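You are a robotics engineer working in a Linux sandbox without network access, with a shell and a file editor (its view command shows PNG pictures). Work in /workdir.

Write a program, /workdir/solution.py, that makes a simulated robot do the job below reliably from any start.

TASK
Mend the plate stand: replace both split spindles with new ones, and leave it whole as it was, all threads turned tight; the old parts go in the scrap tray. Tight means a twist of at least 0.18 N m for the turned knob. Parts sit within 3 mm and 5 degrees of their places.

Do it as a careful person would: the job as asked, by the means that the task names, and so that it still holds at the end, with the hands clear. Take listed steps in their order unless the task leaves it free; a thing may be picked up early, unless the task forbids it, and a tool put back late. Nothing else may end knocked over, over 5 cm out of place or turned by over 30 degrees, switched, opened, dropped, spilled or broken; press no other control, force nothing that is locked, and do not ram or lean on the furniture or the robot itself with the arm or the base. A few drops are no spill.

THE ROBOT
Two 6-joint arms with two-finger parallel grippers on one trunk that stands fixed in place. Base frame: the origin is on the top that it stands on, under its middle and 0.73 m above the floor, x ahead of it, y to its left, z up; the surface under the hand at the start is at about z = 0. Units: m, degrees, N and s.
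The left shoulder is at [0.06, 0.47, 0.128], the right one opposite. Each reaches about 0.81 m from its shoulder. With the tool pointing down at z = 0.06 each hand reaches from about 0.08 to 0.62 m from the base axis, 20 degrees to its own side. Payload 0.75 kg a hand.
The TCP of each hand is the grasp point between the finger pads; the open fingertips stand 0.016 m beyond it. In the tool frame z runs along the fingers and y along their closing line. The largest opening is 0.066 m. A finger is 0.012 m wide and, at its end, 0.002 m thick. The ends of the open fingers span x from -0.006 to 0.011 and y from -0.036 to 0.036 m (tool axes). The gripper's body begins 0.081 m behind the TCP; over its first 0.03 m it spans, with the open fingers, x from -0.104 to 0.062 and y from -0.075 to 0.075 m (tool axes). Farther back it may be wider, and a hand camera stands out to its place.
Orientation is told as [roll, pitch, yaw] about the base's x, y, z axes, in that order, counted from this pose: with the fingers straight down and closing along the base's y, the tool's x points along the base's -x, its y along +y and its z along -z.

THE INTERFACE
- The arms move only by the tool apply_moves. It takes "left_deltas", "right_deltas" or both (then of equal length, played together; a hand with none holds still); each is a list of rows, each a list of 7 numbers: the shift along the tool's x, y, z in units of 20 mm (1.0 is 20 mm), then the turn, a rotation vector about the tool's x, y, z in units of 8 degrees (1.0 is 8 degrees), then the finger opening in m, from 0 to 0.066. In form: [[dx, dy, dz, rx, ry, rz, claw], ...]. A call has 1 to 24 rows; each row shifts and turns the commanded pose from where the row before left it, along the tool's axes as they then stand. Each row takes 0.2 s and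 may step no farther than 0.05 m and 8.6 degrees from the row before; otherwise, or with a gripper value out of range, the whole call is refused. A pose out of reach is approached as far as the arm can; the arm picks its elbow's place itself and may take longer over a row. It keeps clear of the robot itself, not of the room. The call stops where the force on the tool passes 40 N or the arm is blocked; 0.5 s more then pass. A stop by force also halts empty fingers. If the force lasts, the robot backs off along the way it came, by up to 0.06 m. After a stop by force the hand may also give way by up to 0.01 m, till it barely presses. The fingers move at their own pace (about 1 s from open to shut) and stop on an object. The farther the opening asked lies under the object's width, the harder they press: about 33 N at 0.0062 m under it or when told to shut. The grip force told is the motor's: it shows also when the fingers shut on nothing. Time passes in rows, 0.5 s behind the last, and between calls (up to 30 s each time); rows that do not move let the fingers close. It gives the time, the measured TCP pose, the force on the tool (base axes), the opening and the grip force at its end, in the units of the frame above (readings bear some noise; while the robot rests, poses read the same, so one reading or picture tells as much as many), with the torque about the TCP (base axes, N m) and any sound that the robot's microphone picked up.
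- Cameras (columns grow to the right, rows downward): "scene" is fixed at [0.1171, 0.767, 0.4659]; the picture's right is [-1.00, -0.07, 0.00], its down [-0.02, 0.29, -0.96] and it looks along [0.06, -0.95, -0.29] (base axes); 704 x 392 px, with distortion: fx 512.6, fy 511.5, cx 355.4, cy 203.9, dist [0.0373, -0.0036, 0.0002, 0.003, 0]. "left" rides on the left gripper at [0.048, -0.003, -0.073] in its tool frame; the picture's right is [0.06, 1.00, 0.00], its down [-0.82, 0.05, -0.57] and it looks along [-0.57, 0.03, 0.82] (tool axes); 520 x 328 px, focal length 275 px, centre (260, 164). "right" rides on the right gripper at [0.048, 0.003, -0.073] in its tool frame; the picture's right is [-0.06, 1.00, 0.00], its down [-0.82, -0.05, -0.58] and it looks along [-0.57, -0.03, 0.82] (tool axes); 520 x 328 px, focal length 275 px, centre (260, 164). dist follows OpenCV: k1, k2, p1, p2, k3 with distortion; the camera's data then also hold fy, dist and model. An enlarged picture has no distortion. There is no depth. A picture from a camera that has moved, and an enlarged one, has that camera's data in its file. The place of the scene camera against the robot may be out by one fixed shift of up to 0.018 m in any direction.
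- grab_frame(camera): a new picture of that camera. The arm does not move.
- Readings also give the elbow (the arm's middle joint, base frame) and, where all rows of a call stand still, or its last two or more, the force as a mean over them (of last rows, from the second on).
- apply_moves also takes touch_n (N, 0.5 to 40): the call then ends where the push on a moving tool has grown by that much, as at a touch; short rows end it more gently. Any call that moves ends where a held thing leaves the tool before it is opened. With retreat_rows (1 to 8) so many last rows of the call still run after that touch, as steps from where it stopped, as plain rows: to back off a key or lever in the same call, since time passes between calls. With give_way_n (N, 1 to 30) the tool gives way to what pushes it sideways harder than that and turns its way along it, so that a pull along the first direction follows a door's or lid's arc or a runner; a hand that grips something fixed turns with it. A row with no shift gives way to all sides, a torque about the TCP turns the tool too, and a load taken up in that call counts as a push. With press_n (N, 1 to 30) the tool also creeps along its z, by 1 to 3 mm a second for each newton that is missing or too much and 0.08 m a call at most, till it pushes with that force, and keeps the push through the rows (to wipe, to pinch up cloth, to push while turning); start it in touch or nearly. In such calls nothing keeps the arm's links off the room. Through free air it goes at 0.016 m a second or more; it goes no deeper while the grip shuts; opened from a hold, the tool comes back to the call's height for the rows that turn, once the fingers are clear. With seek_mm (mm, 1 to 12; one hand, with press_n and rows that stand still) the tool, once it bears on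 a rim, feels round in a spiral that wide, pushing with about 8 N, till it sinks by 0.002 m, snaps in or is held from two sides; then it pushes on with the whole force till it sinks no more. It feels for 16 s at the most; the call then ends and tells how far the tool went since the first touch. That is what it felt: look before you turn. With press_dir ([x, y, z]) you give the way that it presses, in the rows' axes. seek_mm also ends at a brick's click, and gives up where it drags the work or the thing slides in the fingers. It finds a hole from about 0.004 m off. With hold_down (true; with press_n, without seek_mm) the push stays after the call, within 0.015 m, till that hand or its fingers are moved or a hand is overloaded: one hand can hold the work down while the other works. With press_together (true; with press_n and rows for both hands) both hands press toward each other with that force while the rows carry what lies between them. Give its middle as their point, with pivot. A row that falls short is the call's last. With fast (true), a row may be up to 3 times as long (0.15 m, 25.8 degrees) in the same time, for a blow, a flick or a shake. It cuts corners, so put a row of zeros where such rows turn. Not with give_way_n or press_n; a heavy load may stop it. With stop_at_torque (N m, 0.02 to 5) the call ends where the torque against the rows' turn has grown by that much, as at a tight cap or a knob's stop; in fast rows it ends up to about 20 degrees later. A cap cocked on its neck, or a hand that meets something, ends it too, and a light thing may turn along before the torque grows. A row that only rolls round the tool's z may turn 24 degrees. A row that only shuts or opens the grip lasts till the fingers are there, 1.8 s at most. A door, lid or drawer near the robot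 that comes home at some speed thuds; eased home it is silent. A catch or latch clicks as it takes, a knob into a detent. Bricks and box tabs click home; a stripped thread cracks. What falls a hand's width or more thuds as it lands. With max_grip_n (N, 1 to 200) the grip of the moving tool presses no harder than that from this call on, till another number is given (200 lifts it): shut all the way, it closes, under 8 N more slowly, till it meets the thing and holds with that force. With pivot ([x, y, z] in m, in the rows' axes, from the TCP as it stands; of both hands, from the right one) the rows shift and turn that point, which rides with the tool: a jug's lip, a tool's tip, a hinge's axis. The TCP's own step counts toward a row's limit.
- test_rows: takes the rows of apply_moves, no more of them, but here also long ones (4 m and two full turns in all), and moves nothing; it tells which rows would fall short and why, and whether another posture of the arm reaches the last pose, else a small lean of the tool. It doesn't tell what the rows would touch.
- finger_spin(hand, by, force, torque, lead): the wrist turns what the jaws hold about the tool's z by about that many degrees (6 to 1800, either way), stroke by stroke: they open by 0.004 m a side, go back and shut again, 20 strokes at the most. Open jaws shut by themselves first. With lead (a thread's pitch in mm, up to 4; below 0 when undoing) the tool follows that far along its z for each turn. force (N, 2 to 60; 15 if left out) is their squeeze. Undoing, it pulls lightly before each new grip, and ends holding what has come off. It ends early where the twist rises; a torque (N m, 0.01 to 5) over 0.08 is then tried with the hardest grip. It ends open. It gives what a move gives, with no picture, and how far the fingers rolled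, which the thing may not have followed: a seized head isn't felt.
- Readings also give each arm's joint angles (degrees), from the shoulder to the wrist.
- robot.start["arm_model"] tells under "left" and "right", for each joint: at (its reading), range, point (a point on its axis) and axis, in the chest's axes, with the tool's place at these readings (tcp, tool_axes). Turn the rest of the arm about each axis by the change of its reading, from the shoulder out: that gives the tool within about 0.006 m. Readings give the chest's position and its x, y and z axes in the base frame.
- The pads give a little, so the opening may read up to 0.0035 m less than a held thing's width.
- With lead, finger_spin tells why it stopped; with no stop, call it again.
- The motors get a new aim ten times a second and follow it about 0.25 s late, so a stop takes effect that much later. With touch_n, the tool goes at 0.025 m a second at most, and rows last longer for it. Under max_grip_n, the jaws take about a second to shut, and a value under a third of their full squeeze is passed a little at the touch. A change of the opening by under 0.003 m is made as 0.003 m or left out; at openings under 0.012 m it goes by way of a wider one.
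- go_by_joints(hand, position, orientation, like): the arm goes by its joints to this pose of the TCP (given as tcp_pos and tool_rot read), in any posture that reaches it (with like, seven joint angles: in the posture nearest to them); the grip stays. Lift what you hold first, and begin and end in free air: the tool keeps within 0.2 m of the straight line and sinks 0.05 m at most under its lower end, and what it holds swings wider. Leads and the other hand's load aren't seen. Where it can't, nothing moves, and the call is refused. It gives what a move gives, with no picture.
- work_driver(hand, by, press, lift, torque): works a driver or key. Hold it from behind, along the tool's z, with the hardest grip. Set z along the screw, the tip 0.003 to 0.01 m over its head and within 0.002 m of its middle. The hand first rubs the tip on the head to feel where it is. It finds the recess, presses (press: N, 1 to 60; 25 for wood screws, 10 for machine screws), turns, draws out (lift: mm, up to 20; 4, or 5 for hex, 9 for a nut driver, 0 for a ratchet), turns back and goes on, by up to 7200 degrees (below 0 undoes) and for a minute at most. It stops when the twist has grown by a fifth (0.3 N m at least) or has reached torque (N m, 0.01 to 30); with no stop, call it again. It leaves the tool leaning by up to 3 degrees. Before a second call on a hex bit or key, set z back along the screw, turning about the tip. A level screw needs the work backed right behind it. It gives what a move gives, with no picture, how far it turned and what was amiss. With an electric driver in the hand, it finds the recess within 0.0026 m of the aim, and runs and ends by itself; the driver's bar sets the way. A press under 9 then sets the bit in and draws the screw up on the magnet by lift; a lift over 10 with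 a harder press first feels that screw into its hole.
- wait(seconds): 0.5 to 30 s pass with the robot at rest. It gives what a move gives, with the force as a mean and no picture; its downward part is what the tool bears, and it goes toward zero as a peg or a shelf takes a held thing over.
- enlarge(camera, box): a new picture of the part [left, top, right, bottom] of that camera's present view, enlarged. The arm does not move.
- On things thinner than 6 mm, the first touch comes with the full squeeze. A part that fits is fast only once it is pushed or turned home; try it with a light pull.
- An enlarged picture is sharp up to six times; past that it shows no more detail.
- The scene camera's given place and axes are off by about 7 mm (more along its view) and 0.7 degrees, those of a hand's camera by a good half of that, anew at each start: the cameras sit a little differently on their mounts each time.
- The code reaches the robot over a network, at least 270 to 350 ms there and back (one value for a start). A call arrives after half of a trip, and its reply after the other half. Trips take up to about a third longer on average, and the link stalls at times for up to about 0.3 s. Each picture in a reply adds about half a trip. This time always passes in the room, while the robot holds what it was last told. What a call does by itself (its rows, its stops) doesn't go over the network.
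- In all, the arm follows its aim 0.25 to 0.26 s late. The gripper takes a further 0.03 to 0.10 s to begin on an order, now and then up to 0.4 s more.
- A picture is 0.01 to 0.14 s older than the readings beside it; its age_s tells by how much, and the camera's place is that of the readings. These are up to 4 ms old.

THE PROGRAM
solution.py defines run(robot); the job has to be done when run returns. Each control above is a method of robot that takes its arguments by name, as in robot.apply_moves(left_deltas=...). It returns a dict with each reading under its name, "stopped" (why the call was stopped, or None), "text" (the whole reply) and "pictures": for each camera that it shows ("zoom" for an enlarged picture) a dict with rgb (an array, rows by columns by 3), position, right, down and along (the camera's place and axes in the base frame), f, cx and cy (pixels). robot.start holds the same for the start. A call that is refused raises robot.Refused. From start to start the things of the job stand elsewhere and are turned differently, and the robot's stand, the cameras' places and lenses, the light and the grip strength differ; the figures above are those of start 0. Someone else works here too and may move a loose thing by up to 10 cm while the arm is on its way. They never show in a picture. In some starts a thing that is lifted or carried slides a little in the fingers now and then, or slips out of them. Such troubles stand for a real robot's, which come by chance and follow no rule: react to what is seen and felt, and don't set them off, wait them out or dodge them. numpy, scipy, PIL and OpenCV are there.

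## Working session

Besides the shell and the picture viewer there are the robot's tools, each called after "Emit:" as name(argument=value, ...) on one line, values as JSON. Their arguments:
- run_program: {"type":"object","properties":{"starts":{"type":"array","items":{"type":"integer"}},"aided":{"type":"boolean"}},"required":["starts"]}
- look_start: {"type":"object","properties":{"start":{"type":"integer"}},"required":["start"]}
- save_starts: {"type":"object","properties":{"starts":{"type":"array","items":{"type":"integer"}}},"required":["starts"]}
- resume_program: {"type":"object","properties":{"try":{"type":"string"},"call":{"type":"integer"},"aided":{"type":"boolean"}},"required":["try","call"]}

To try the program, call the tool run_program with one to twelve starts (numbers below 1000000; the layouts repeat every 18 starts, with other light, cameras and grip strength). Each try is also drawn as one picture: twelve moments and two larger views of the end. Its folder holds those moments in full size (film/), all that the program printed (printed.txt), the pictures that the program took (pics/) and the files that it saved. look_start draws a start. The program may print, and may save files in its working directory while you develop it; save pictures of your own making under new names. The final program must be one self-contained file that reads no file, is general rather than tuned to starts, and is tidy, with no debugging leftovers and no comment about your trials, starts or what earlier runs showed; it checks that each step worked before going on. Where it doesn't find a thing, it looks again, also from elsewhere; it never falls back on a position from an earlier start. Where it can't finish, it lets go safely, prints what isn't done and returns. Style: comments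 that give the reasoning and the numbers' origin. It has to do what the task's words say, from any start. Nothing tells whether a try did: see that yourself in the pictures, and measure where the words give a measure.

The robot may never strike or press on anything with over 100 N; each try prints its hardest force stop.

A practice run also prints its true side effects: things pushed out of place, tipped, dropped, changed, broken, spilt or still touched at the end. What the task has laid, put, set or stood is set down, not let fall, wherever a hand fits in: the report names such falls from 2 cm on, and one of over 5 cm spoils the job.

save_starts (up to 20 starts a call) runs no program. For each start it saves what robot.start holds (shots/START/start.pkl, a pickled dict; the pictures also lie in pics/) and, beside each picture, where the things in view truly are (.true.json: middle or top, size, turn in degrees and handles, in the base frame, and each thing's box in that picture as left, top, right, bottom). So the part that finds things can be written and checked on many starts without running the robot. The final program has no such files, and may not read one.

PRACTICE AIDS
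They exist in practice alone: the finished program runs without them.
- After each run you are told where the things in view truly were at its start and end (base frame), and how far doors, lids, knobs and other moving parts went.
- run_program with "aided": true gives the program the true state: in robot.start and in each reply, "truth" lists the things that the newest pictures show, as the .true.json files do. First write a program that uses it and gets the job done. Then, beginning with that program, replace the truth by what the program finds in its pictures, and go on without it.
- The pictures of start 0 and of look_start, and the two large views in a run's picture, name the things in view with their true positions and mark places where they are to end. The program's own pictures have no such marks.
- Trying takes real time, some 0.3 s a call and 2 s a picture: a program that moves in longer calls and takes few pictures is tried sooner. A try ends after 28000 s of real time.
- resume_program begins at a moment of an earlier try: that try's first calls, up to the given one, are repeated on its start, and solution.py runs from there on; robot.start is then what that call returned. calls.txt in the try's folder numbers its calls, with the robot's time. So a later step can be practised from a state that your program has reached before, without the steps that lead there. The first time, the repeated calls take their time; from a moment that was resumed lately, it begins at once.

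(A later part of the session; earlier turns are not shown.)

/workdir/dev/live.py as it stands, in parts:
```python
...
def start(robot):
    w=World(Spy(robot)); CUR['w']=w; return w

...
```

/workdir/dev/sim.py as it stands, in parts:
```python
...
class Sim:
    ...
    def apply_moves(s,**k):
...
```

Emit:
resume_program(try="050_start616", call=120, aided=true)

```text
start 616: the program ran to its end; ended at 333 s after 41 calls; force stops 0; side effects: plates rail is still touched; picture: runs/051_start616/film.png
truly, at the start (base frame, m): plate stand middle [0.358, -0.033, 0.094], turned -80.0 degrees; top rail middle [0.313, -0.041, 0.166], turned -80.0 degrees; spindle middle [0.142, 0.185, 0.082], turned -112.0 degrees; spindle middle [0.309, -0.017, 0.096], turned -80.0 degrees; spindle middle [0.191, 0.165, 0.082], turned -12.0 degrees; spindle middle [0.326, -0.11, 0.096], turned -80.0 degrees; turned knob middle [0.293, 0.076, 0.193], turned -80.0 degrees; turned knob middle [0.334, -0.157, 0.193], turned -80.0 degrees; split spindle middle [0.301, 0.029, 0.096], turned -80.0 degrees; split spindle middle [0.317, -0.064, 0.096], turned -80.0 degrees; scrap tray top [0.26, -0.255, 0.004], turned -90.0 degrees; spindle block middle [0.166, 0.175, 0.011], turned -112.0 degrees; scrap tray middle [0.26, -0.255, 0.015], turned -90.0 degrees; plate stand leaflet middle [0.599, 0.036, 0.133], turned -82.0 degrees
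truly, at the end (base frame, m): plate stand middle [0.293, -0.034, 0.094], turned -51.0 degrees; top rail middle [0.258, -0.062, 0.166], turned -51.0 degrees; spindle middle [0.142, 0.185, 0.082], turned -112.0 degrees; spindle middle [0.243, -0.043, 0.096], turned -52.0 degrees; spindle middle [0.191, 0.165, 0.082], turned -12.0 degrees; spindle middle [0.302, -0.117, 0.096], turned -51.0 degrees; turned knob middle [0.321, 0.21, 0.017], turned 44.0 degrees; turned knob middle [0.332, -0.154, 0.193], turned -51.0 degrees; split spindle middle [0.214, -0.007, 0.096], turned -54.0 degrees; split spindle middle [0.273, -0.08, 0.096], turned -51.0 degrees; scrap tray top [0.26, -0.255, 0.004], turned -90.0 degrees; scrap tray middle [0.26, -0.255, 0.015], turned -90.0 degrees; plate stand leaflet middle [0.599, 0.036, 0.133], turned -82.0 degrees; spindle block middle [0.166, 0.175, 0.011], turned -112.0 degrees
one
press [0.3384, -0.1647, 0.1856] [0.4, -2.5, -80.5] F [3.3, 2.6, 5.5] [-0.06, 0.21, 0.88] 0.0276 33.2 [([0.343, -0.03, 0.094], -73.0, 0), ([0.334, -0.156, 0.193], -73.0, 0)] None
rest [0.3384, -0.1647, 0.1856] [0.4, -2.5, -80.5] F [3.9, 2.4, 6.8] [-0.13, 0.16, 0.83] 0.0276 32.5 [([0.343, -0.03, 0.094], -73.0, 0), ([0.334, -0.156, 0.193], -73.0, 0)] None
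roll [0.3386, -0.1641, 0.1858] [0.3, -2.4, -77.9] F [-0.2, 2.0, 4.5] [-0.12, 0.07, 0.23] 0.0269 33.0 [([0.343, -0.03, 0.094], -73.0, 0), ([0.334, -0.156, 0.193], -73.0, 0)] None
roll [0.3387, -0.1636, 0.1855] [0.2, -2.3, -74.0] F [3.4, 5.7, 6.3] [-0.1, 0.12, 0.18] 0.0259 32.8 [([0.343, -0.03, 0.094], -73.0, 0), ([0.334, -0.156, 0.193], -73.0, 0)] None
roll [0.339, -0.1642, 0.1855] [0.1, -2.3, -70.9] F [1.9, 4.1, 4.4] [-0.06, 0.04, -0.26] 0.0255 33.4 [([0.343, -0.03, 0.094], -73.0, 0), ([0.334, -0.156, 0.193], -73.0, 0)] None
roll [0.3392, -0.1647, 0.1855] [-0.1, -2.1, -68.0] F [0.8, 3.0, 3.2] [-0.03, -0.02, -0.73] 0.0256 32.9 [([0.343, -0.03, 0.094], -73.0, 0), ([0.334, -0.156, 0.193], -73.0, 0)] None
roll [0.3395, -0.1651, 0.1855] [-0.2, -2.2, -64.5] F [-0.9, 2.2, 2.6] [0.13, 0.07, -0.84] 0.0264 32.9 [([0.343, -0.03, 0.094], -73.0, 0), ([0.334, -0.156, 0.193], -73.0, 0)] None
roll [0.3404, -0.1658, 0.1855] [-0.4, -2.1, -60.3] F [-1.5, 3.0, 2.4] [-0.09, 0.06, -0.83] 0.0273 32.8 [([0.342, -0.03, 0.094], -73.0, 0), ([0.335, -0.156, 0.193], -73.0, 0)] None
roll [0.3411, -0.1662, 0.1853] [-0.3, -2.2, -56.6] F [2.0, 2.4, 2.0] [-0.04, 0.1, -0.82] 0.0279 33.0 [([0.339, -0.03, 0.094], -71.0, 0), ([0.335, -0.156, 0.193], -71.0, 0)] None
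roll [0.3416, -0.1667, 0.1853] [-0.5, -2.1, -52.6] F [1.1, 1.5, 0.0] [0.12, -0.01, -0.63] 0.0289 33.3 [([0.337, -0.029, 0.094], -70.0, 0), ([0.335, -0.156, 0.193], -70.0, 0)] None
roll [0.3417, -0.1659, 0.1852] [-0.5, -1.9, -47.8] F [1.2, 4.2, 2.8] [-0.05, 0.0, -0.49] 0.0287 33.1 [([0.325, -0.029, 0.094], -65.0, 0), ([0.335, -0.155, 0.193], -65.0, 0)] None
roll [0.3415, -0.1648, 0.1852] [-0.4, -2.0, -44.1] F [3.9, 4.9, 1.1] [-0.01, 0.08, -0.55] 0.0285 33.3 [([0.315, -0.029, 0.094], -60.0, 0), ([0.334, -0.154, 0.193], -60.0, 0)] None
roll [0.3404, -0.165, 0.1851] [-0.9, -1.8, -40.0] F [3.6, 4.7, 4.7] [0.1, 0.13, -0.64] 0.0282 32.9 [([0.303, -0.032, 0.094], -56.0, 0), ([0.333, -0.155, 0.193], -56.0, 0)] None
roll [0.34, -0.1641, 0.1852] [-0.8, -1.9, -36.2] F [2.6, 5.1, 2.2] [0.13, 0.13, -0.78] 0.0282 33.4 [([0.294, -0.033, 0.094], -52.0, 0), ([0.332, -0.154, 0.193], -52.0, 0)] None
```

```bash
cd /workdir; cat runs/051_start616/printed.txt | cut -c1-220
```

```text
rest [0.3396, -0.1675, 0.186] [0.1, -2.8, -82.2] F [1.2, 2.2, 1.0] [-0.11, 0.11, 0.2] 0.0264 32.9 [([0.357, -0.032, 0.094], -80.0, 0), ([0.335, -0.156, 0.193], -79.0, 0)] None
roll [0.3397, -0.1672, 0.186] [0.0, -2.8, -78.6] F [-0.5, 0.5, 0.0] [-0.13, -0.03, 0.14] 0.0256 32.8 [([0.357, -0.032, 0.094], -80.0, 0), ([0.335, -0.156, 0.193], -79.0, 0)] None
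roll [0.34, -0.1674, 0.186] [-0.2, -2.7, -75.8] F [-0.5, 0.5, -0.3] [-0.1, 0.0, -0.51] 0.0255 33.0 [([0.357, -0.032, 0.094], -80.0, 0), ([0.335, -0.156, 0.193], -79.0, 0)] None
roll [0.34, -0.1672, 0.1859] [-0.4, -2.5, -72.5] F [2.0, 4.0, 1.2] [-0.07, 0.05, -0.78] 0.026 32.8 [([0.357, -0.032, 0.094], -80.0, 0), ([0.335, -0.156, 0.193], -79.0, 0)] None
roll [0.3419, -0.1688, 0.1859] [-0.5, -2.7, -68.3] F [-1.6, -2.2, 0.5] [0.12, -0.21, -0.72] 0.0263 33.0 [([0.352, -0.033, 0.094], -77.0, 0), ([0.336, -0.158, 0.193], -77.0, 0)] None
roll [0.3426, -0.1693, 0.1859] [-0.6, -2.7, -64.6] F [-0.2, -0.2, 0.0] [0.14, -0.06, -0.78] 0.0267 32.7 [([0.349, -0.033, 0.094], -75.0, 0), ([0.337, -0.158, 0.193], -75.0, 0)] None
roll [0.3427, -0.1695, 0.1859] [-0.8, -2.6, -61.0] F [-2.2, -3.2, 1.1] [0.15, -0.1, -0.78] 0.0267 33.3 [([0.341, -0.033, 0.094], -71.0, 0), ([0.337, -0.159, 0.193], -71.0, 0)] None
back [0.3426, -0.1692, 0.1859] [-0.7, -2.6, -63.0] F [3.1, 2.4, 0.2] [-0.09, 0.01, -0.15] 0.0263 33.3 [([0.341, -0.033, 0.094], -71.0, 0), ([0.337, -0.159, 0.193], -71.0, 0)] None
back [0.3425, -0.1694, 0.1859] [-0.5, -2.9, -66.9] F [3.3, 1.3, 0.2] [0.11, 0.06, 0.12] 0.0255 33.1 [([0.341, -0.033, 0.094], -71.0, 0), ([0.337, -0.159, 0.193], -71.0, 0)] None
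back [0.3418, -0.1689, 0.1862] [-0.4, -2.9, -69.4] F [2.4, 0.2, -0.6] [0.08, -0.09, 0.62] 0.0254 32.6 [([0.341, -0.033, 0.094], -71.0, 0), ([0.336, -0.159, 0.193], -71.0, 0)] None
back [0.3382, -0.1678, 0.1862] [-0.7, -3.0, -73.0] F [-3.0, -4.3, -0.1] [0.07, -0.12, 0.76] 0.0259 33.0 [([0.34, -0.032, 0.094], -72.0, 0), ([0.333, -0.158, 0.193], -72.0, 0)] None
back [0.335, -0.1649, 0.1862] [-0.4, -3.1, -76.3] F [-1.3, -0.1, 0.0] [0.05, -0.05, 0.78] 0.0261 32.9 [([0.343, -0.029, 0.094], -75.0, 0), ([0.33, -0.155, 0.193], -75.0, 0)] None
back [0.334, -0.1638, 0.1861] [-0.3, -3.0, -80.1] F [-3.8, -3.0, -0.2] [-0.08, 0.02, 0.83] 0.0268 33.2 [([0.344, -0.029, 0.094], -76.0, 0), ([0.329, -0.154, 0.193], -76.0, 0)] None
press [0.334, -0.1638, 0.186] [-0.3, -3.0, -80.2] F [0.0, 2.4, 3.5] [-0.09, 0.1, 0.73] 0.0268 33.2 [([0.344, -0.029, 0.094], -76.0, 0), ([0.329, -0.154, 0.193], -76.0, 0)] None
rest [0.334, -0.1638, 0.186] [-0.2, -3.0, -80.2] F [0.4, 1.9, 3.4] [-0.07, 0.17, 0.65] 0.0268 32.9 [([0.344, -0.029, 0.094], -76.0, 0), ([0.329, -0.154, 0.193], -76.0, 0)] None
roll [0.334, -0.1633, 0.186] [-0.4, -2.7, -77.7] F [-4.5, -0.8, 0.6] [-0.03, -0.03, 0.15] 0.0261 33.2 [([0.344, -0.029, 0.094], -76.0, 0), ([0.329, -0.154, 0.193], -76.0, 0)] None
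roll [0.3342, -0.163, 0.186] [-0.5, -2.6, -74.2] F [-2.8, 2.3, 1.9] [-0.1, 0.11, -0.07] 0.0255 32.4 [([0.344, -0.029, 0.094], -76.0, 0), ([0.329, -0.154, 0.193], -76.0, 0)] None
roll [0.337, -0.1637, 0.1861] [-0.2, -2.4, -71.2] F [-1.6, 2.4, 0.5] [-0.03, 0.13, -0.49] 0.0255 33.3 [([0.345, -0.029, 0.094], -75.0, 0), ([0.332, -0.155, 0.193], -75.0, 0)] None
roll [0.3391, -0.165, 0.186] [-0.2, -2.4, -68.1] F [1.4, 3.6, 0.1] [-0.01, 0.1, -0.75] 0.0257 33.0 [([0.344, -0.03, 0.094], -74.0, 0), ([0.334, -0.156, 0.193], -74.0, 0)] None
roll [0.3403, -0.1658, 0.1861] [-0.4, -2.3, -64.3] F [1.3, 4.8, 1.4] [0.0, 0.1, -0.86] 0.0263 33.1 [([0.344, -0.03, 0.094], -73.0, 0), ([0.335, -0.156, 0.193], -73.0, 0)] None
roll [0.3407, -0.1664, 0.1856] [-0.5, -2.4, -60.2] F [-0.6, 1.5, 0.0] [-0.06, 0.02, -0.7] 0.0273 33.2 [([0.343, -0.03, 0.094], -73.0, 0), ([0.335, -0.156, 0.193], -73.0, 0)] None
back [0.3408, -0.1671, 0.1858] [-0.5, -2.6, -62.8] F [-0.2, -0.4, 0.1] [0.19, -0.02, -0.16] 0.0267 32.6 [([0.343, -0.03, 0.094], -73.0, 0), ([0.335, -0.156, 0.193], -73.0, 0)] None
back [0.3406, -0.1668, 0.1858] [-0.4, -2.5, -66.5] F [2.2, 2.4, 1.7] [-0.11, -0.02, -0.1] 0.0257 32.9 [([0.343, -0.03, 0.094], -73.0, 0), ([0.335, -0.156, 0.193], -73.0, 0)] None
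back [0.3404, -0.1671, 0.1858] [-0.2, -2.7, -69.8] F [3.3, 3.0, 3.7] [-0.04, 0.17, 0.39] 0.0254 33.3 [([0.343, -0.03, 0.094], -73.0, 0), ([0.335, -0.156, 0.193], -73.0, 0)] None
back [0.3402, -0.1667, 0.1859] [0.0, -2.7, -72.8] F [3.5, 1.2, 2.3] [-0.07, 0.06, 0.78] 0.0257 32.3 [([0.343, -0.03, 0.094], -73.0, 0), ([0.335, -0.156, 0.193], -73.0, 0)] None
back [0.3397, -0.166, 0.1859] [0.2, -2.7, -76.6] F [2.2, 1.1, 1.6] [-0.11, 0.0, 0.89] 0.0267 32.2 [([0.343, -0.03, 0.094], -73.0, 0), ([0.335, -0.156, 0.193], -73.0, 0)] None
back [0.3385, -0.1647, 0.1856] [0.3, -2.6, -80.4] F [2.0, 1.6, 1.3] [0.03, 0.02, 0.88] 0.0276 33.2 [([0.343, -0.03, 0.094], -73.0, 0), ([0.334, -0.156, 0.193], -73.0, 0)] None
press [0.3384, -0.1647, 0.1856] [0.4, -2.5, -80.5] F [3.3, 2.6, 5.5] [-0.06, 0.21, 0.88] 0.0276 33.2 [([0.343, -0.03, 0.094], -73.0, 0), ([0.334, -0.156, 0.193], -73.0, 0)] None
rest [0.3384, -0.1647, 0.1856] [0.4, -2.5, -80.5] F [3.9, 2.4, 6.8] [-0.13, 0.16, 0.83] 0.0276 32.5 [([0.343, -0.03, 0.094], -73.0, 0), ([0.334, -0.156, 0.193], -73.0, 0)] None
roll [0.3386, -0.1641, 0.1858] [0.3, -2.4, -77.9] F [-0.2, 2.0, 4.5] [-0.12, 0.07, 0.23] 0.0269 33.0 [([0.343, -0.03, 0.094], -73.0, 0), ([0.334, -0.156, 0.193], -73.0, 0)] None
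roll [0.3387, -0.1636, 0.1855] [0.2, -2.3, -74.0] F [3.4, 5.7, 6.3] [-0.1, 0.12, 0.18] 0.0259 32.8 [([0.343, -0.03, 0.094], -73.0, 0), ([0.334, -0.156, 0.193], -73.0, 0)] None
roll [0.339, -0.1642, 0.1855] [0.1, -2.3, -70.9] F [1.9, 4.1, 4.4] [-0.06, 0.04, -0.26] 0.0255 33.4 [([0.343, -0.03, 0.094], -73.0, 0), ([0.334, -0.156, 0.193], -73.0, 0)] None
roll [0.3392, -0.1647, 0.1855] [-0.1, -2.1, -68.0] F [0.8, 3.0, 3.2] [-0.03, -0.02, -0.73] 0.0256 32.9 [([0.343, -0.03, 0.094], -73.0, 0), ([0.334, -0.156, 0.193], -73.0, 0)] None
roll [0.3395, -0.1651, 0.1855] [-0.2, -2.2, -64.5] F [-0.9, 2.2, 2.6] [0.13, 0.07, -0.84] 0.0264 32.9 [([0.343, -0.03, 0.094], -73.0, 0), ([0.334, -0.156, 0.193], -73.0, 0)] None
roll [0.3404, -0.1658, 0.1855] [-0.4, -2.1, -60.3] F [-1.5, 3.0, 2.4] [-0.09, 0.06, -0.83] 0.0273 32.8 [([0.342, -0.03, 0.094], -73.0, 0), ([0.335, -0.156, 0.193], -73.0, 0)] None
roll [0.3411, -0.1662, 0.1853] [-0.3, -2.2, -56.6] F [2.0, 2.4, 2.0] [-0.04, 0.1, -0.82] 0.0279 33.0 [([0.339, -0.03, 0.094], -71.0, 0), ([0.335, -0.156, 0.193], -71.0, 0)] None
roll [0.3416, -0.1667, 0.1853] [-0.5, -2.1, -52.6] F [1.1, 1.5, 0.0] [0.12, -0.01, -0.63] 0.0289 33.3 [([0.337, -0.029, 0.094], -70.0, 0), ([0.335, -0.156, 0.193], -70.0, 0)] None
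roll [0.3417, -0.1659, 0.1852] [-0.5, -1.9, -47.8] F [1.2, 4.2, 2.8] [-0.05, 0.0, -0.49] 0.0287 33.1 [([0.325, -0.029, 0.094], -65.0, 0), ([0.335, -0.155, 0.193], -65.0, 0)] None
roll [0.3415, -0.1648, 0.1852] [-0.4, -2.0, -44.1] F [3.9, 4.9, 1.1] [-0.01, 0.08, -0.55] 0.0285 33.3 [([0.315, -0.029, 0.094], -60.0, 0), ([0.334, -0.154, 0.193], -60.0, 0)] None
roll [0.3404, -0.165, 0.1851] [-0.9, -1.8, -40.0] F [3.6, 4.7, 4.7] [0.1, 0.13, -0.64] 0.0282 32.9 [([0.303, -0.032, 0.094], -56.0, 0), ([0.333, -0.155, 0.193], -56.0, 0)] None
roll [0.34, -0.1641, 0.1852] [-0.8, -1.9, -36.2] F [2.6, 5.1, 2.2] [0.13, 0.13, -0.78] 0.0282 33.4 [([0.294, -0.033, 0.094], -52.0, 0), ([0.332, -0.154, 0.193], -52.0, 0)] None
```

```bash
cd /workdir/runs/050_start616; grep -v "reconsider\|^  \|Traceback\|^core" log.txt | sed -n 18,200p | cut -c1-170 | head -120
```

```text
#107 STEP unscrew the second knob
#124 TROUBLE unscrew the knob is not where it was
#201 TROUBLE unscrew the knob is not where it was
#272 slide -0.013 -0.011 -6.242 0.173 0.038
#278 TROUBLE unscrew the plate stand is not where it was
#333 slide -0.016 -0.02 -11.428 0.058 0.058
#353 slide -0.007 -0.0 -1.465 0.015 0.015
#372 slide -0.003 -0.002 -1.554 0.008 0.008
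#391 slide -0.002 -0.002 -0.215 0.006 0.006
#410 TROUBLE unscrew a knob stays out of reach
#429 TROUBLE unscrew the knob is not where it was
#430 UNLEARN
#435 calibrated left True [ 48.08  -2.57 -66.95]
#441 calibrated right True [ 46.88   4.74 -72.01]
#468 regrip 2.478 [-1.07  0.33  1.54] 0.08
#475 regrip 3.232 [-1.31  0.38  1.21] 0.07
#482 regrip 4.074 [-1.52 -0.07  0.41] 0.06
#488 regrip 4.796 [-0.41  0.93  1.14] 0.06
#494 regrip 5.449 [-0.4   0.21  1.43] 0.09
#499 regrip 6.142 [-0.14  0.41  1.64] 0.06
#504 regrip 6.549 [0.54 0.69 1.96] 0.07
#512 regrip 6.617 [-0.19  0.27  0.51] 0.08
#517 regrip 6.426 [0.78 1.01 1.14] 0.08
#532 DID 2 unscrew 1100  stand 6/1 | knob 6/9 | knob 5/32 | p tray 7/-0 |  block 7/-0 | eaflet 9/-1
#532 STEP lift the top rail off
#555 DID 3 put_aside 50  stand 7/0 | p rail 5/0 | knob 6/9 | knob 6/31 | p tray 7/-0 |  block 7/0 | eaflet 9/-0
#555 STEP tell the split spindles from the sound ones
#555 DID 4 find_split 0  stand 7/0 | p rail 5/0 | knob 6/9 | knob 6/31 | p tray 7/-0 |  block 7/0 | eaflet 9/-0
#555 STEP lay the first split spindle in the scrap tray
#579 cover 1.0 14.545
#579 DID 5 scrap 61  stand 6/0 | p rail 5/0 | knob 6/9 | knob 6/32 | p tray 8/-0 |  block 7/-0 | eaflet 9/-0
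#579 STEP lay the second split spindle in the scrap tray
#601 cover 1.0 28.455
#601 DID 6 scrap 51  stand 6/0 | p rail 5/0 | knob 6/9 | knob 6/32 | p tray 8/-0 |  block 6/-0 | eaflet 8/-0
#601 STEP put the first new spindle in
#619 vantage 200 3.518 [ 0.6  -0.72 -0.34] 0.73
#623 side 0.57
#628 land 0 [ 0.34 -0.18 16.2 ] [-0.52 -0.5  12.42]
#629 down [ 0.24 -0.37  7.42]
#631 side 0.603
#632 seen [ 0.42 -0.5   6.67]
#635 side 0.563
#636 push [ 0.36 -0.48  0.39] False
#638 DID 7 insert 66  stand 5/1 | p rail 6/0 | knob 6/9 | knob 6/32 | p tray 6/-0 |  block 6/1 | eaflet 8/-0
#638 STEP put the second new spindle in
#661 vantage 200 3.5 [ 0.61 -0.77 -0.16] 0.647
#666 side 0.621
#669 land 0 [ 0.17  0.39 16.13] [-0.8  -0.43 12.56]
#670 down [0.58 0.06 6.62]
#672 side 0.597
#673 seen [0.15 0.39 6.49]
#676 side 0.573
#677 push [-0.18  0.57  0.24] False
#679 DID 8 insert 75  stand 6/1 | p rail 6/0 | knob 6/9 | knob 6/32 | p tray 2/-1 |  block 6/1 | eaflet 6/-0
#679 STEP put the top rail back
#702 vantage 200 3.766 [-0.04 -0.99 -0.16] 0.977
#707 side 0.704
#710 land 0 [-0.1  -0.13 33.68 -0.11 -0.18 33.75] [ 0.12 -0.81 29.9   0.12 -0.8  30.32]
#711 down [-0.73 -0.66 25.26 -0.7  -0.49 26.11]
#713 side 0.834
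#714 seen [-0.72 -0.51 25.12 -0.78 -0.82 25.97]
#717 side 0.863
#718 push [-0.64  0.7  15.96 -0.67  0.51 16.9 ] False
#721 side 0.866
#722 push [-0.42 -0.23 10.23 -0.5  -0.66 10.54] False
#725 side 0.796
#726 push [-0.68 -0.22  1.82 -0.65 -0.09  3.06] False
#729 side 0.748
#730 push [-0.35  0.3   0.72 -0.36  0.24  0.44] True
#732 DID 9 replace_rail 88  stand 6/0 | knob 5/9 | knob 6/32 | p tray 6/0 |  block 6/1 | eaflet 6/-0
#732 STEP screw the first knob on tight
#778 vantage 200 3.718 [ 0.24 -0.95 -0.19] 0.809
#783 side 0.627
#793 land 0 [-0.16 -0.44 13.05] [-0.4   0.73  9.18]
#794 down [0.04 0.55 7.19]
#796 side 0.569
#797 seen [-0.06  0.28  6.92]
#802 regrip 5.858 [ 0.32 -0.85 -1.1 ] -0.06
#809 regrip 5.452 [-0.4  -1.63 -1.5 ] -0.04
#817 regrip 4.398 [-0.84 -0.92 -1.14] -0.05
#825 regrip 3.743 [-0.68 -0.03  0.14] -0.06
#831 regrip 2.927 [-0.44 -1.44  0.27] -0.04
#840 regrip 2.097 [-0.21 -0.96  1.7 ] -0.07
#848 regrip 1.332 [-1.17 -1.67 -0.86] -0.03
#855 regrip 0.765 [-0.5  -1.2  -1.94] -0.07
#859 twist 0.08
#860 twist 0.04
#861 twist 0.05
#862 twist 0.07
#863 twist 0.07
#864 twist 0.09
#867 twist 0.26
#868 twist 0.29
#869 twist 0.33
#870 twist 0.41
#870 tight 0.064 [0.2  0.23 0.27 0.35]
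#874 DID 10 screw_on 273  stand 7/-0 | knob 6/32 | p tray 8/-0 |  block 6/1 | eaflet 14/-0
#874 STEP screw the second knob on tight
#882 TROUBLE screw_on the knob is not where it was
#909 vantage 200 3.587 [-0.73 -0.66 -0.19] 0.618
#914 side 0.679
#923 land 0 [-0.18 -0.01 15.19] [ 0.05 -0.38 12.26]
#924 down [ 0.22 -0.97  7.07]
#926 side 0.545
#927 seen [-0.5   0.77  8.06]
#930 side 0.574
#931 push [-0.17  1.07  7.14] True
#936 regrip 6.291 [ 0.25 -1.43 -5.53] -0.06
#943 regrip 5.687 [0.32 0.07 0.21] -0.04
#949 regrip 5.123 [ 0.27 -0.21 -0.  ] -0.02
#955 regrip 4.473 [ 0.33 -1.22  0.4 ] -0.05
#963 regrip 3.697 [ 0.69 -0.67 -0.68] -0.03
#969 regrip 2.893 [ 0.36  0.19 -0.78] -0.07
#975 regrip 2.0 [-0.07 -0.32 -0.86] -0.04
#981 regrip 1.22 [ 0.31  0.04 -0.99] -0.01
#987 regrip 1.119 [-0.31  0.44 -1.16] -0.08
#993 twist 0.06
#994 twist 0.11
#995 twist 0.11
#996 twist 0.1
```

```bash
cd /workdir; sed -n 1,164p dev/src/c_shapes.py | grep -n -i -A8 "^KNOB\|^RAIL\|^STAND" | head -80; python3 - <<'E'
import json
for l in open('/workdir/runs/043_start312/truth.jsonl'):
    n,T=json.loads(l)
    if 94<=n<=104: print(n,[(t[0][-6:],t[1],t[2],t[3]) for t in T if t[0] in('plate stand','turned knob','scrap tray')])
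E
grep -v "reconsider" runs/043_start312/log.txt | head -40 | cut -c1-160
```

```text
147:STAND = dict(
148-    boxes=[[(-140, -65, 12), (140, -25, 36)], [(-140, 25, 12), (140, 65, 36)], [(-126, -75, 0), (-102.5, 75, 12)],
149-           [(102.5, -75, 0), (126, 75, 12)], [(-135, 33.4, 101), (135, 57, 115)]],
150-    lathes=[(x, ROW_Y, part) for x in POST_X for part in (POST, STUD)]
151-    + [(x, 45, DOWEL) for x in (-117.5, *HOLE_X, 117.5)])
152:RAIL = dict(boxes=[[(-135, -13, 0), (135, 13, 20)]])
153:KNOB = dict(lathes=[(0, 0, [(0, 0), (11, 0), (11, 4), (8.5, 8), (14.5, 14), (14.5, 26.3), (8, 33), (0, 35)])],
154-            rests=[np.eye(4), lying(14.5, 17)])
155-HALF_SPINDLE = [(0, 0), (3, 0), (4, 1.5), (4, 14), (6.5, 14), (6.5, 22), (4.8, 26), (6.2, 31), (5, 37), (6.5, 64)]
156-SPINDLE = dict(lathes=[(0, 0, HALF_SPINDLE + [(r, 148 - z) for r, z in HALF_SPINDLE[::-1]])], rests=[lying(6.5, 74)])
157-BLOCK = dict(boxes=[[(-25, -50, 0), (25, 50, 22)]], paint=PALE)
158-SPARE_PLACES = (0, -26, 8), (0, 26, 8)
159-TRAY = dict(boxes=[[(-40.5, -94, 0), (40.5, 94, 4)], [(-40.5, -94, 0), (-37, 94, 32)], [(37, -94, 0), (40.5, 94, 32)],
160-                   [(-40.5, -94, 0), (40.5, -90, 32)], [(-40.5, 90, 0), (40.5, 94, 32)]],
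161-            edged=[[(-40.5, -94, 0), (40.5, 94, 32)]], paint=RED)
94 [(' stand', [0.286, -0.011, 0.094], -47.0, 0), ('d knob', [0.173, 0.045, 0.195], 110.0, 0), ('d knob', [0.332, -0.129, 0.193], -47.0, 0), ('p tray', [0.26, -0.255, 0.015], -90.0, 0)]
95 [(' stand', [0.286, -0.011, 0.094], -47.0, 0), ('d knob', [0.173, 0.045, 0.195], 110.0, 0), ('d knob', [0.332, -0.129, 0.193], -47.0, 0), ('p tray', [0.26, -0.255, 0.015], -90.0, 0)]
96 [(' stand', [0.286, -0.011, 0.094], -47.0, 0), ('d knob', [0.173, 0.045, 0.195], 110.0, 0), ('d knob', [0.332, -0.129, 0.193], -47.0, 0), ('p tray', [0.26, -0.255, 0.015], -90.0, 0)]
97 [(' stand', [0.286, -0.011, 0.094], -47.0, 0), ('d knob', [0.173, 0.045, 0.195], 110.0, 0), ('d knob', [0.332, -0.129, 0.193], -47.0, 0), ('p tray', [0.26, -0.255, 0.015], -90.0, 0)]
98 [(' stand', [0.286, -0.011, 0.094], -47.0, 0), ('d knob', [0.173, 0.045, 0.195], 110.0, 0), ('d knob', [0.332, -0.129, 0.193], -47.0, 0), ('p tray', [0.26, -0.255, 0.015], -90.0, 0)]
99 [(' stand', [0.285, -0.012, 0.094], -47.0, 0), ('d knob', [0.172, 0.044, 0.195], 110.0, 0), ('d knob', [0.332, -0.129, 0.193], -47.0, 0), ('p tray', [0.26, -0.255, 0.015], -90.0, 0)]
100 [(' stand', [0.055, 0.104, 0.102], 129.0, 7), ('d knob', [0.154, 0.031, 0.208], -121.0, 7), ('d knob', [0.007, 0.216, 0.206], 129.0, 7), ('p tray', [0.26, -0.255, 0.015], -90.0, 0)]
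101 [(' stand', [0.059, 0.106, 0.098], 128.0, 3), ('d knob', [0.162, 0.036, 0.202], -98.0, 3), ('d knob', [0.017, 0.223, 0.2], 128.0, 3), ('p tray', [0.26, -0.255, 0.015], -90.0, 0)]
102 [(' stand', [0.065, 0.11, 0.094], 128.0, 0), ('d knob', [0.173, 0.045, 0.195], -178.0, 0), ('d knob', [0.027, 0.23, 0.193], 128.0, 0), ('p tray', [0.26, -0.255, 0.015], -90.0, 0)]
103 [(' stand', [0.065, 0.11, 0.094], 128.0, 0), ('d knob', [0.173, 0.045, 0.195], -178.0, 0), ('d knob', [0.027, 0.23, 0.193], 128.0, 0), ('p tray', [0.26, -0.255, 0.015], -90.0, 0)]
104 [(' stand', [0.065, 0.11, 0.094], 128.0, 0), ('d knob', [0.173, 0.045, 0.195], -178.0, 0), ('d knob', [0.027, 0.23, 0.193], 128.0, 0), ('p tray', [0.26, -0.255, 0.015], -90.0, 0)]
#0 STEP find the stand, the new spindles and the scrap tray
#22 DID 0 check_found 100  stand 6/-1 | p tray 7/-0 |  block 8/-0 | eaflet 4/-0
#22 STEP unscrew the first knob
#43 TROUBLE unscrew the knob is not where it was
Traceback (most recent call last):
  File "/workdir/dev/core.py", line 1734, in unscrew
    if self.regrip(arm, end, -1, -STROKE) > THREAD - PITCH and stroke >= 8:
       ~~~~~~~~~~~^^^^^^^^^^^^^^^^^^^^^^^
  File "/workdir/dev/core.py", line 1720, in regrip
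    self.world.look(arm, knob)
    ~~~~~~~~~~~~~~~^^^^^^^^^^^
  File "/workdir/dev/core.py", line 1269, in look
    raise Trouble(f"the {thing.name} is not where it was")
core.Trouble: the knob is not where it was
#71 regrip 1.862 [9.75 4.42 2.09] 0.11
   #76 224.9 left  [0.2042, 0.0695, 0.1903] F [-0.3, -0.9, 0.3] [-0.16, 0.03, 0.11] gap 0.0 25.4 ['stopped in row 6 (left hand): the held thing left the tool; t
#79 TROUBLE unscrew the knob is not where it was
Traceback (most recent call last):
  File "/workdir/dev/core.py", line 1734, in unscrew
    if self.regrip(arm, end, -1, -STROKE) > THREAD - PITCH and stroke >= 8:
       ~~~~~~~~~~~^^^^^^^^^^^^^^^^^^^^^^^
  File "/workdir/dev/core.py", line 1720, in regrip
    self.world.look(arm, knob)
    ~~~~~~~~~~~~~~~^^^^^^^^^^^
  File "/workdir/dev/core.py", line 1269, in look
    raise Trouble(f"the {thing.name} is not where it was")
core.Trouble: the knob is not where it was
   #100 277.8 left  [0.1877, 0.0534, 0.1942] F [1.1, -0.6, 0.0] [-0.19, 0.03, 0.05] gap 0.0 24.0 ['stopped in row 12 (left hand): the held thing left the tool; 
#103 TROUBLE unscrew the knob is not where it was
Traceback (most recent call last):
  File "/workdir/dev/core.py", line 1734, in unscrew
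    if self.regrip(arm, end, -1, -STROKE) > THREAD - PITCH and stroke >= 8:
       ~~~~~~~~~~~^^^^^^^^^^^^^^^^^^^^^^^
  File "/workdir/dev/core.py", line 1720, in regrip
    self.world.look(arm, knob)
    ~~~~~~~~~~~~~~~^^^^^^^^^^^
  File "/workdir/dev/core.py", line 1269, in look
    raise Trouble(f"the {thing.name} is not where it was")
core.Trouble: the knob is not where it was
#179 TROUBLE unscrew the knob is not where it was
```

```bash
cd /workdir; for r in runs/050_start6* runs/049_start6*; do echo $r $(grep -A12 "STEP unscrew" $r/log.txt | awk '/STEP unscrew/{f=1} /regrip/&&f{printf "%s %s; ",$1,$3; f=0}'); done; cat > solution.py <<'E'
import numpy as np
def run(robot):
    h='left' if robot.start['left_finger_gap']<.035 else 'right'
    def go(tag,rows,**k):
        r=robot.apply_moves(**{h+'_deltas':rows},**k)
        T={t['name']+str(i):t for i,t in enumerate(r['truth']) if 'centre' in t and (t['name']=='plate stand' or t['name']=='turned knob' and t['centre'][2]>.1)}
        print(tag,r[h+'_tool_rot'][2],'F',r[h+'_ft_force'],r[h+'_ft_torque'][2],r[h+'_finger_gap'],[(t['yaw'],t['tilt']) for t in T.values()],r['stopped'] or '')
    go('rest',[[0]*7]*2)
    for i in range(16): go('roll',[[0,0,0,0,0,-.375,0]])
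E
```

```text
runs/050_start600 #43 1.307; #121 1.848;
runs/050_start606 #53 0.761; #128 1.712;
runs/050_start608 #55 0.929; #135 1.602;
runs/050_start612 #43 1.053; #122 1.655;
runs/050_start613 #58 1.478; #134 1.265;
runs/050_start614 #39 1.349; #116 1.298;
runs/050_start615 #61 1.418; #159 1.494;
runs/050_start616 #45 1.289; if end,;
runs/050_start617 #56 1.409; #141 0.737;
runs/050_start618 #43 1.327; #118 1.891;
runs/050_start619 #45 0.983; #124 1.222;
runs/050_start620 #47 1.206; #131 1.355;
runs/049_start600
runs/049_start601 #43 1.374; #120 2.041;
runs/049_start602 #61 1.339; #143 1.425;
runs/049_start603 #44 1.421; #120 1.521;
runs/049_start604 #40 0.808; #123 1.435;
runs/049_start605 #39 0.772; #123 2.2;
runs/049_start606 #54 0.766; #139 1.478;
runs/049_start607 #43 1.22; #120 1.422;
runs/049_start608 #52 0.695; #128 1.597;
runs/049_start609 #55 1.039; #128 1.77;
runs/049_start610 #59 1.488; #144 1.274;
runs/049_start611 #63 1.451; #137 1.692;
```

Emit:
resume_program(try="050_start616", call=41, aided=true)

```text
start 616: the program ran to its end; ended at 151 s after 17 calls; force stops 0; side effects: plates knob0 is still touched; picture: runs/052_start616/film.png
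truly, at the start (base frame, m): plate stand middle [0.358, -0.033, 0.094], turned -80.0 degrees; top rail middle [0.313, -0.041, 0.166], turned -80.0 degrees; spindle middle [0.142, 0.185, 0.082], turned -112.0 degrees; spindle middle [0.309, -0.017, 0.096], turned -80.0 degrees; spindle middle [0.191, 0.165, 0.082], turned -12.0 degrees; spindle middle [0.326, -0.11, 0.096], turned -80.0 degrees; turned knob middle [0.293, 0.076, 0.193], turned -80.0 degrees; turned knob middle [0.334, -0.157, 0.193], turned -80.0 degrees; split spindle middle [0.301, 0.029, 0.096], turned -80.0 degrees; split spindle middle [0.317, -0.064, 0.096], turned -80.0 degrees; scrap tray top [0.26, -0.255, 0.004], turned -90.0 degrees; spindle block middle [0.166, 0.175, 0.011], turned -112.0 degrees; scrap tray middle [0.26, -0.255, 0.015], turned -90.0 degrees; plate stand leaflet middle [0.599, 0.036, 0.133], turned -82.0 degrees
truly, at the end (base frame, m): plate stand middle [0.358, -0.032, 0.094], turned -80.0 degrees; top rail middle [0.313, -0.04, 0.166], turned -80.0 degrees; spindle middle [0.142, 0.185, 0.082], turned -112.0 degrees; spindle middle [0.309, -0.017, 0.096], turned -80.0 degrees; spindle middle [0.191, 0.165, 0.082], turned -12.0 degrees; spindle middle [0.326, -0.11, 0.096], turned -80.0 degrees; turned knob middle [0.293, 0.076, 0.194], turned -33.0 degrees; turned knob middle [0.334, -0.156, 0.193], turned -80.0 degrees; split spindle middle [0.301, 0.029, 0.096], turned -80.0 degrees; split spindle middle [0.317, -0.063, 0.096], turned -80.0 degrees; spindle block middle [0.166, 0.175, 0.011], turned -112.0 degrees; plate stand leaflet middle [0.599, 0.036, 0.133], turned -82.0 degrees; scrap tray middle [0.26, -0.255, 0.015], turned -90.0 degrees
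rest 160.2 F [2.2, -3.2, -0.5] 0.01 0.0272 [(-80.0, 0), (-80.0, 0), (-80.0, 0)] 
roll 162.8 F [0.6, -1.5, -0.9] -0.15 0.0272 [(-80.0, 0), (-77.0, 0), (-80.0, 0)] 
roll 165.7 F [1.3, -1.8, -0.4] -0.17 0.027 [(-80.0, 0), (-75.0, 0), (-80.0, 0)] 
roll 168.8 F [1.7, -1.4, 0.0] -0.14 0.027 [(-80.0, 0), (-72.0, 0), (-80.0, 0)] 
roll 171.7 F [0.7, -1.0, -0.4] -0.16 0.027 [(-80.0, 0), (-69.0, 0), (-80.0, 0)] 
roll 174.8 F [1.8, -2.2, -0.6] -0.1 0.027 [(-80.0, 0), (-66.0, 0), (-80.0, 0)] 
roll 177.9 F [1.0, -0.9, -0.1] -0.15 0.027 [(-80.0, 0), (-63.0, 0), (-80.0, 0)] 
roll -179.4 F [0.2, -0.4, -0.2] -0.1 0.027 [(-80.0, 0), (-60.0, 0), (-80.0, 0)] 
roll -176.4 F [0.6, -0.7, 0.1] -0.08 0.027 [(-80.0, 0), (-57.0, 0), (-80.0, 0)] 
roll -173.2 F [3.2, -5.8, 1.2] -0.09 0.027 [(-80.0, 0), (-54.0, 0), (-80.0, 0)] 
roll -170.2 F [4.1, -6.9, 1.8] -0.15 0.027 [(-80.0, 0), (-51.0, 0), (-80.0, 0)] 
roll -167.3 F [6.0, -8.5, 3.0] -0.15 0.027 [(-80.0, 0), (-48.0, 0), (-80.0, 0)] 
roll -164.4 F [5.0, -7.1, 2.0] -0.14 0.027 [(-80.0, 0), (-45.0, 0), (-80.0, 0)] 
roll -161.3 F [2.6, -2.8, 0.5] -0.13 0.027 [(-80.0, 0), (-42.0, 0), (-80.0, 0)] 
roll -158.4 F [1.8, -3.9, -0.1] -0.1 0.027 [(-80.0, 0), (-39.0, 0), (-80.0, 0)] 
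roll -155.4 F [1.8, -3.8, -0.9] -0.09 0.027 [(-80.0, 0), (-36.0, 0), (-80.0, 0)] 
roll -152.4 F [1.9, -2.1, 0.8] -0.12 0.027 [(-80.0, 0), (-33.0, 0), (-80.0, 0)]
```

```bash
cd /workdir; grep -n "def calibrate_camera" -B14 -A52 dev/src/d_vision.py; grep -n "MOUNT" dev/src/*.py; for r in runs/050_start6* runs/049_start6*; do echo $r; grep calibrated $r/log.txt | tr '\n' ';' | sed 's/calibrated//g'; echo; done
```

```text
167-def match(offsets, strength, H, z, sigma):
168-    """Softly pair edge points with the steps in the picture and solve for the whitened errors `z`."""
169-    dz = np.zeros_like(z)
170-    for _ in range(5):
171-        fit = strength * np.exp(-0.5 * ((offsets - (H @ dz)[:, None]) / sigma)**2)
172-        total = fit.sum(1)
173-        target, weight = (fit * offsets).sum(1) / (total + 1e-9), total / (total + 0.15)
174-        # Neighbouring points on an edge err alike, so each counts as half a measurement.
175-        weighted = H.T * weight * 0.5 / sigma**2
176-        information = weighted @ H + np.eye(len(z))
177-        dz = np.linalg.solve(information, weighted @ target - z)
178-    return dz, information, weight
179-
180-
181:def calibrate_camera(view, tool, gap, rng):
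182-    """Find how a hand's camera sits on its mount from the outline of the dark fingers: first by trying
183-    many shifts, as the fingers' faces have shading edges too, then exactly.
184-    Returns how well the worst of their long edges shows, from 0 to 1."""
185-    def outline():
186-        view.T, parts = view.camera.T, []
187-        for number, (side, k) in enumerate(itertools.product((-1, 1), (0, 2, 3))):
188-            a, b = apply(tool.T, finger(FINGER[k:k + 2], gap, side))
189-            along = np.linspace(*{0: (0.3, 0.97, 20), 2: (0.2, 0.8, 5), 3: (0.03, 0.95, 24)}[k])
190-            parts.append((*view.project(a + np.outer(along, b - a), side * (a - b)), np.full(len(along), number)))
191-        parts = [np.concatenate(part) for part in zip(*parts)]
192-        return [part[view.inside(parts[1])] for part in parts]
193-
194-    points, _, n, _ = outline()
195-    light, best = np.log(view.smooth.mean(2)), np.zeros((1, 3))
196-    for reach, aside in ((6 * MM, 5), (2 * MM, 3), (0.7 * MM, 2)):
197-        shifts = best[rng.integers(len(best), size=4000)] + rng.normal(size=(4000, 3)) * reach
198-        u = view.pixels(points - shifts[:, None])
199-        outer, inner = (np.clip(np.round(u + side * aside * n), 0, view.size - 1).astype(int) for side in (1, -1))
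200-        contrast = light[outer[..., 1], outer[..., 0]] - light[inner[..., 1], inner[..., 0]]
201-        best = shifts[np.argsort(-np.clip(contrast, -0.3, 0.7).mean(1))[:20]]
202-    view.camera.put(tool, inv(tool.T) @ pose(best[0]) @ view.T, MOUNT)
203-    filter_ = tool.filter
204-    S = filter_.root()
205-    z = np.zeros(S.shape[1])
206-    for reach, sigma in ((5, 2), (4, 1.2), (3, 0.7), (3, 0.6)):
207-        points, u, n, edge = outline()
208-        offsets, strength, slope = view.steps_across(u, n, reach)
209-        strength = np.where(slope[..., 0] > 0, strength, 0)**2
210-        H = view.sensitivity(points, n) @ (tool.jacobian() - view.camera.jacobian()) @ S
211-        dz, information, weight = match(offsets, strength / (strength + 0.1**2), H, z, sigma)
212-        z += dz
213-        filter_.correct(S @ dz)
214-    filter_.P = S @ np.linalg.solve(information, S.T)
215-    return min(weight[edge == number].mean() for number in (0, 2, 3, 5))
216-
217-
218-def align(view, things, others, S, rng):
219-    """Where the filter is too unsure to pair edges one by one: draw likely errors, keep those under
220-    which the edges lie best on the picture's, and draw again around them."""
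221-    points, u, n, owner = view.edges(things, others, step=7)
222-    if len(u) < 8:
223-        return np.zeros(S.shape[1])
224-    H, camera = np.zeros((len(u), 2, S.shape[1])), view.camera.jacobian()
225-    for number, thing in enumerate(things):
226-        mine, A = owner == number, (thing.jacobian() - camera) @ S
227-        for axis in (0, 1):
228-            H[mine, axis] = view.sensitivity(points[mine], np.tile(np.eye(2)[axis], (mine.sum(), 1))) @ A
229-    U, size, V = np.linalg.svd(H.reshape(2 * len(u), -1) / np.sqrt(len(u)), full_matrices=False)
230-    keep = size > 0.8                                   # the errors that move the edges by about a pixel
231-    if size[0] < 2:
232-        return np.zeros(S.shape[1])
233-    modes = (U * size)[:, keep].T * np.sqrt(len(u))
dev/src/d_vision.py:10:MOUNT = spread(4, 0.3)                              # how far off a hand's camera sits on its mount
dev/src/d_vision.py:202:    view.camera.put(tool, inv(tool.T) @ pose(best[0]) @ view.T, MOUNT)
dev/src/e_arm.py:69:        self.camera = Frame(world.filter, self.tool, mount, MOUNT)
runs/050_start600
#0  left True [ 47.02   1.92 -74.  ];#0  right True [ 48.79   2.3  -68.02];
runs/050_start606
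#0  left True [ 45.06  -1.76 -76.43];#0  right True [ 50.23   3.53 -77.12];
runs/050_start608
#0  left True [ 49.08  -1.23 -73.96];#0  right True [ 45.13   2.53 -66.7 ];
runs/050_start612
#0  left True [ 47.47  -2.13 -70.42];#0  right True [ 46.11  -2.8  -69.14];
runs/050_start613
#0  left True [ 45.4   -1.15 -77.99];#0  right True [ 47.5   -2.79 -69.88];
runs/050_start614
#0  left True [ 47.79  -2.74 -72.27];#0  right True [ 45.21   5.   -70.54];
runs/050_start615
#0  left True [ 42.94  -8.53 -69.32];#0  right True [ 49.87   3.03 -76.39];
runs/050_start616
#0  left False [ 44.42   0.5  -58.41];#0  right True [ 42.57   9.   -59.85];#6  left False [ 48.14  -2.46 -66.83];#21  left True [ 48.21  -2.42 -66.67];#435  left True [ 48.08  -2.57 -66.95];#441  right True [ 46.88   4.74 -72.01];
runs/050_start617
#0  left True [ 47.48   0.37 -78.01];#0  right True [ 45.23  -1.87 -69.45];#205  left True [ 47.55   0.39 -78.07];#211  right True [ 45.25  -1.88 -69.45];
runs/050_start618
#0  left True [ 51.51  -1.7  -71.3 ];#0  right True [ 45.91   0.99 -67.82];#254  left True [ 51.49  -1.64 -71.25];#260  right False [ 45.83   0.91 -67.8 ];#273  right True [ 45.97   1.11 -67.8 ];
runs/050_start619
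#0  left True [ 55.59  -4.37 -77.92];#0  right True [ 50.27   2.49 -77.61];
runs/050_start620
#0  left True [ 46.52  -1.03 -71.53];#0  right True [ 48.9   -3.06 -75.04];
runs/049_start600
#0  left True [ 47.02   1.92 -74.  ];#0  right True [ 48.79   2.3  -68.02];
runs/049_start601
#0  left True [ 47.92  -1.01 -69.94];#0  right True [ 45.13   1.58 -67.77];
runs/049_start602
#0  left True [ 39.76  -0.96 -61.99];#0  right True [ 45.81   6.32 -72.16];
runs/049_start603
#0  left True [ 53.07  -3.9  -80.08];#0  right True [ 41.44  -0.34 -71.6 ];
runs/049_start604
#0  left True [ 48.6   -4.41 -73.51];#0  right True [ 53.14   4.72 -77.09];
runs/049_start605
#0  left True [ 48.56  -6.65 -77.89];#0  right True [ 45.29   5.46 -70.21];
runs/049_start606
#0  left True [ 45.06  -1.76 -76.43];#0  right True [ 50.23   3.53 -77.12];
runs/049_start607
#0  left True [ 47.18  -8.18 -70.51];#0  right True [ 43.99   2.88 -71.1 ];
runs/049_start608
#0  left True [ 49.08  -1.23 -73.96];#0  right True [ 45.13   2.53 -66.7 ];
runs/049_start609
#0  left True [ 45.01  -2.17 -72.41];#0  right True [ 49.49   0.61 -79.01];
runs/049_start610
#0  left False [ 49.46  -3.73 -72.6 ];#0  right True [ 45.19   2.8  -69.37];#6  left True [ 49.8   -3.55 -72.44];
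runs/049_start611
#0  left True [ 51.72  -2.7  -81.54];#0  right True [ 41.72   4.78 -68.43];
```

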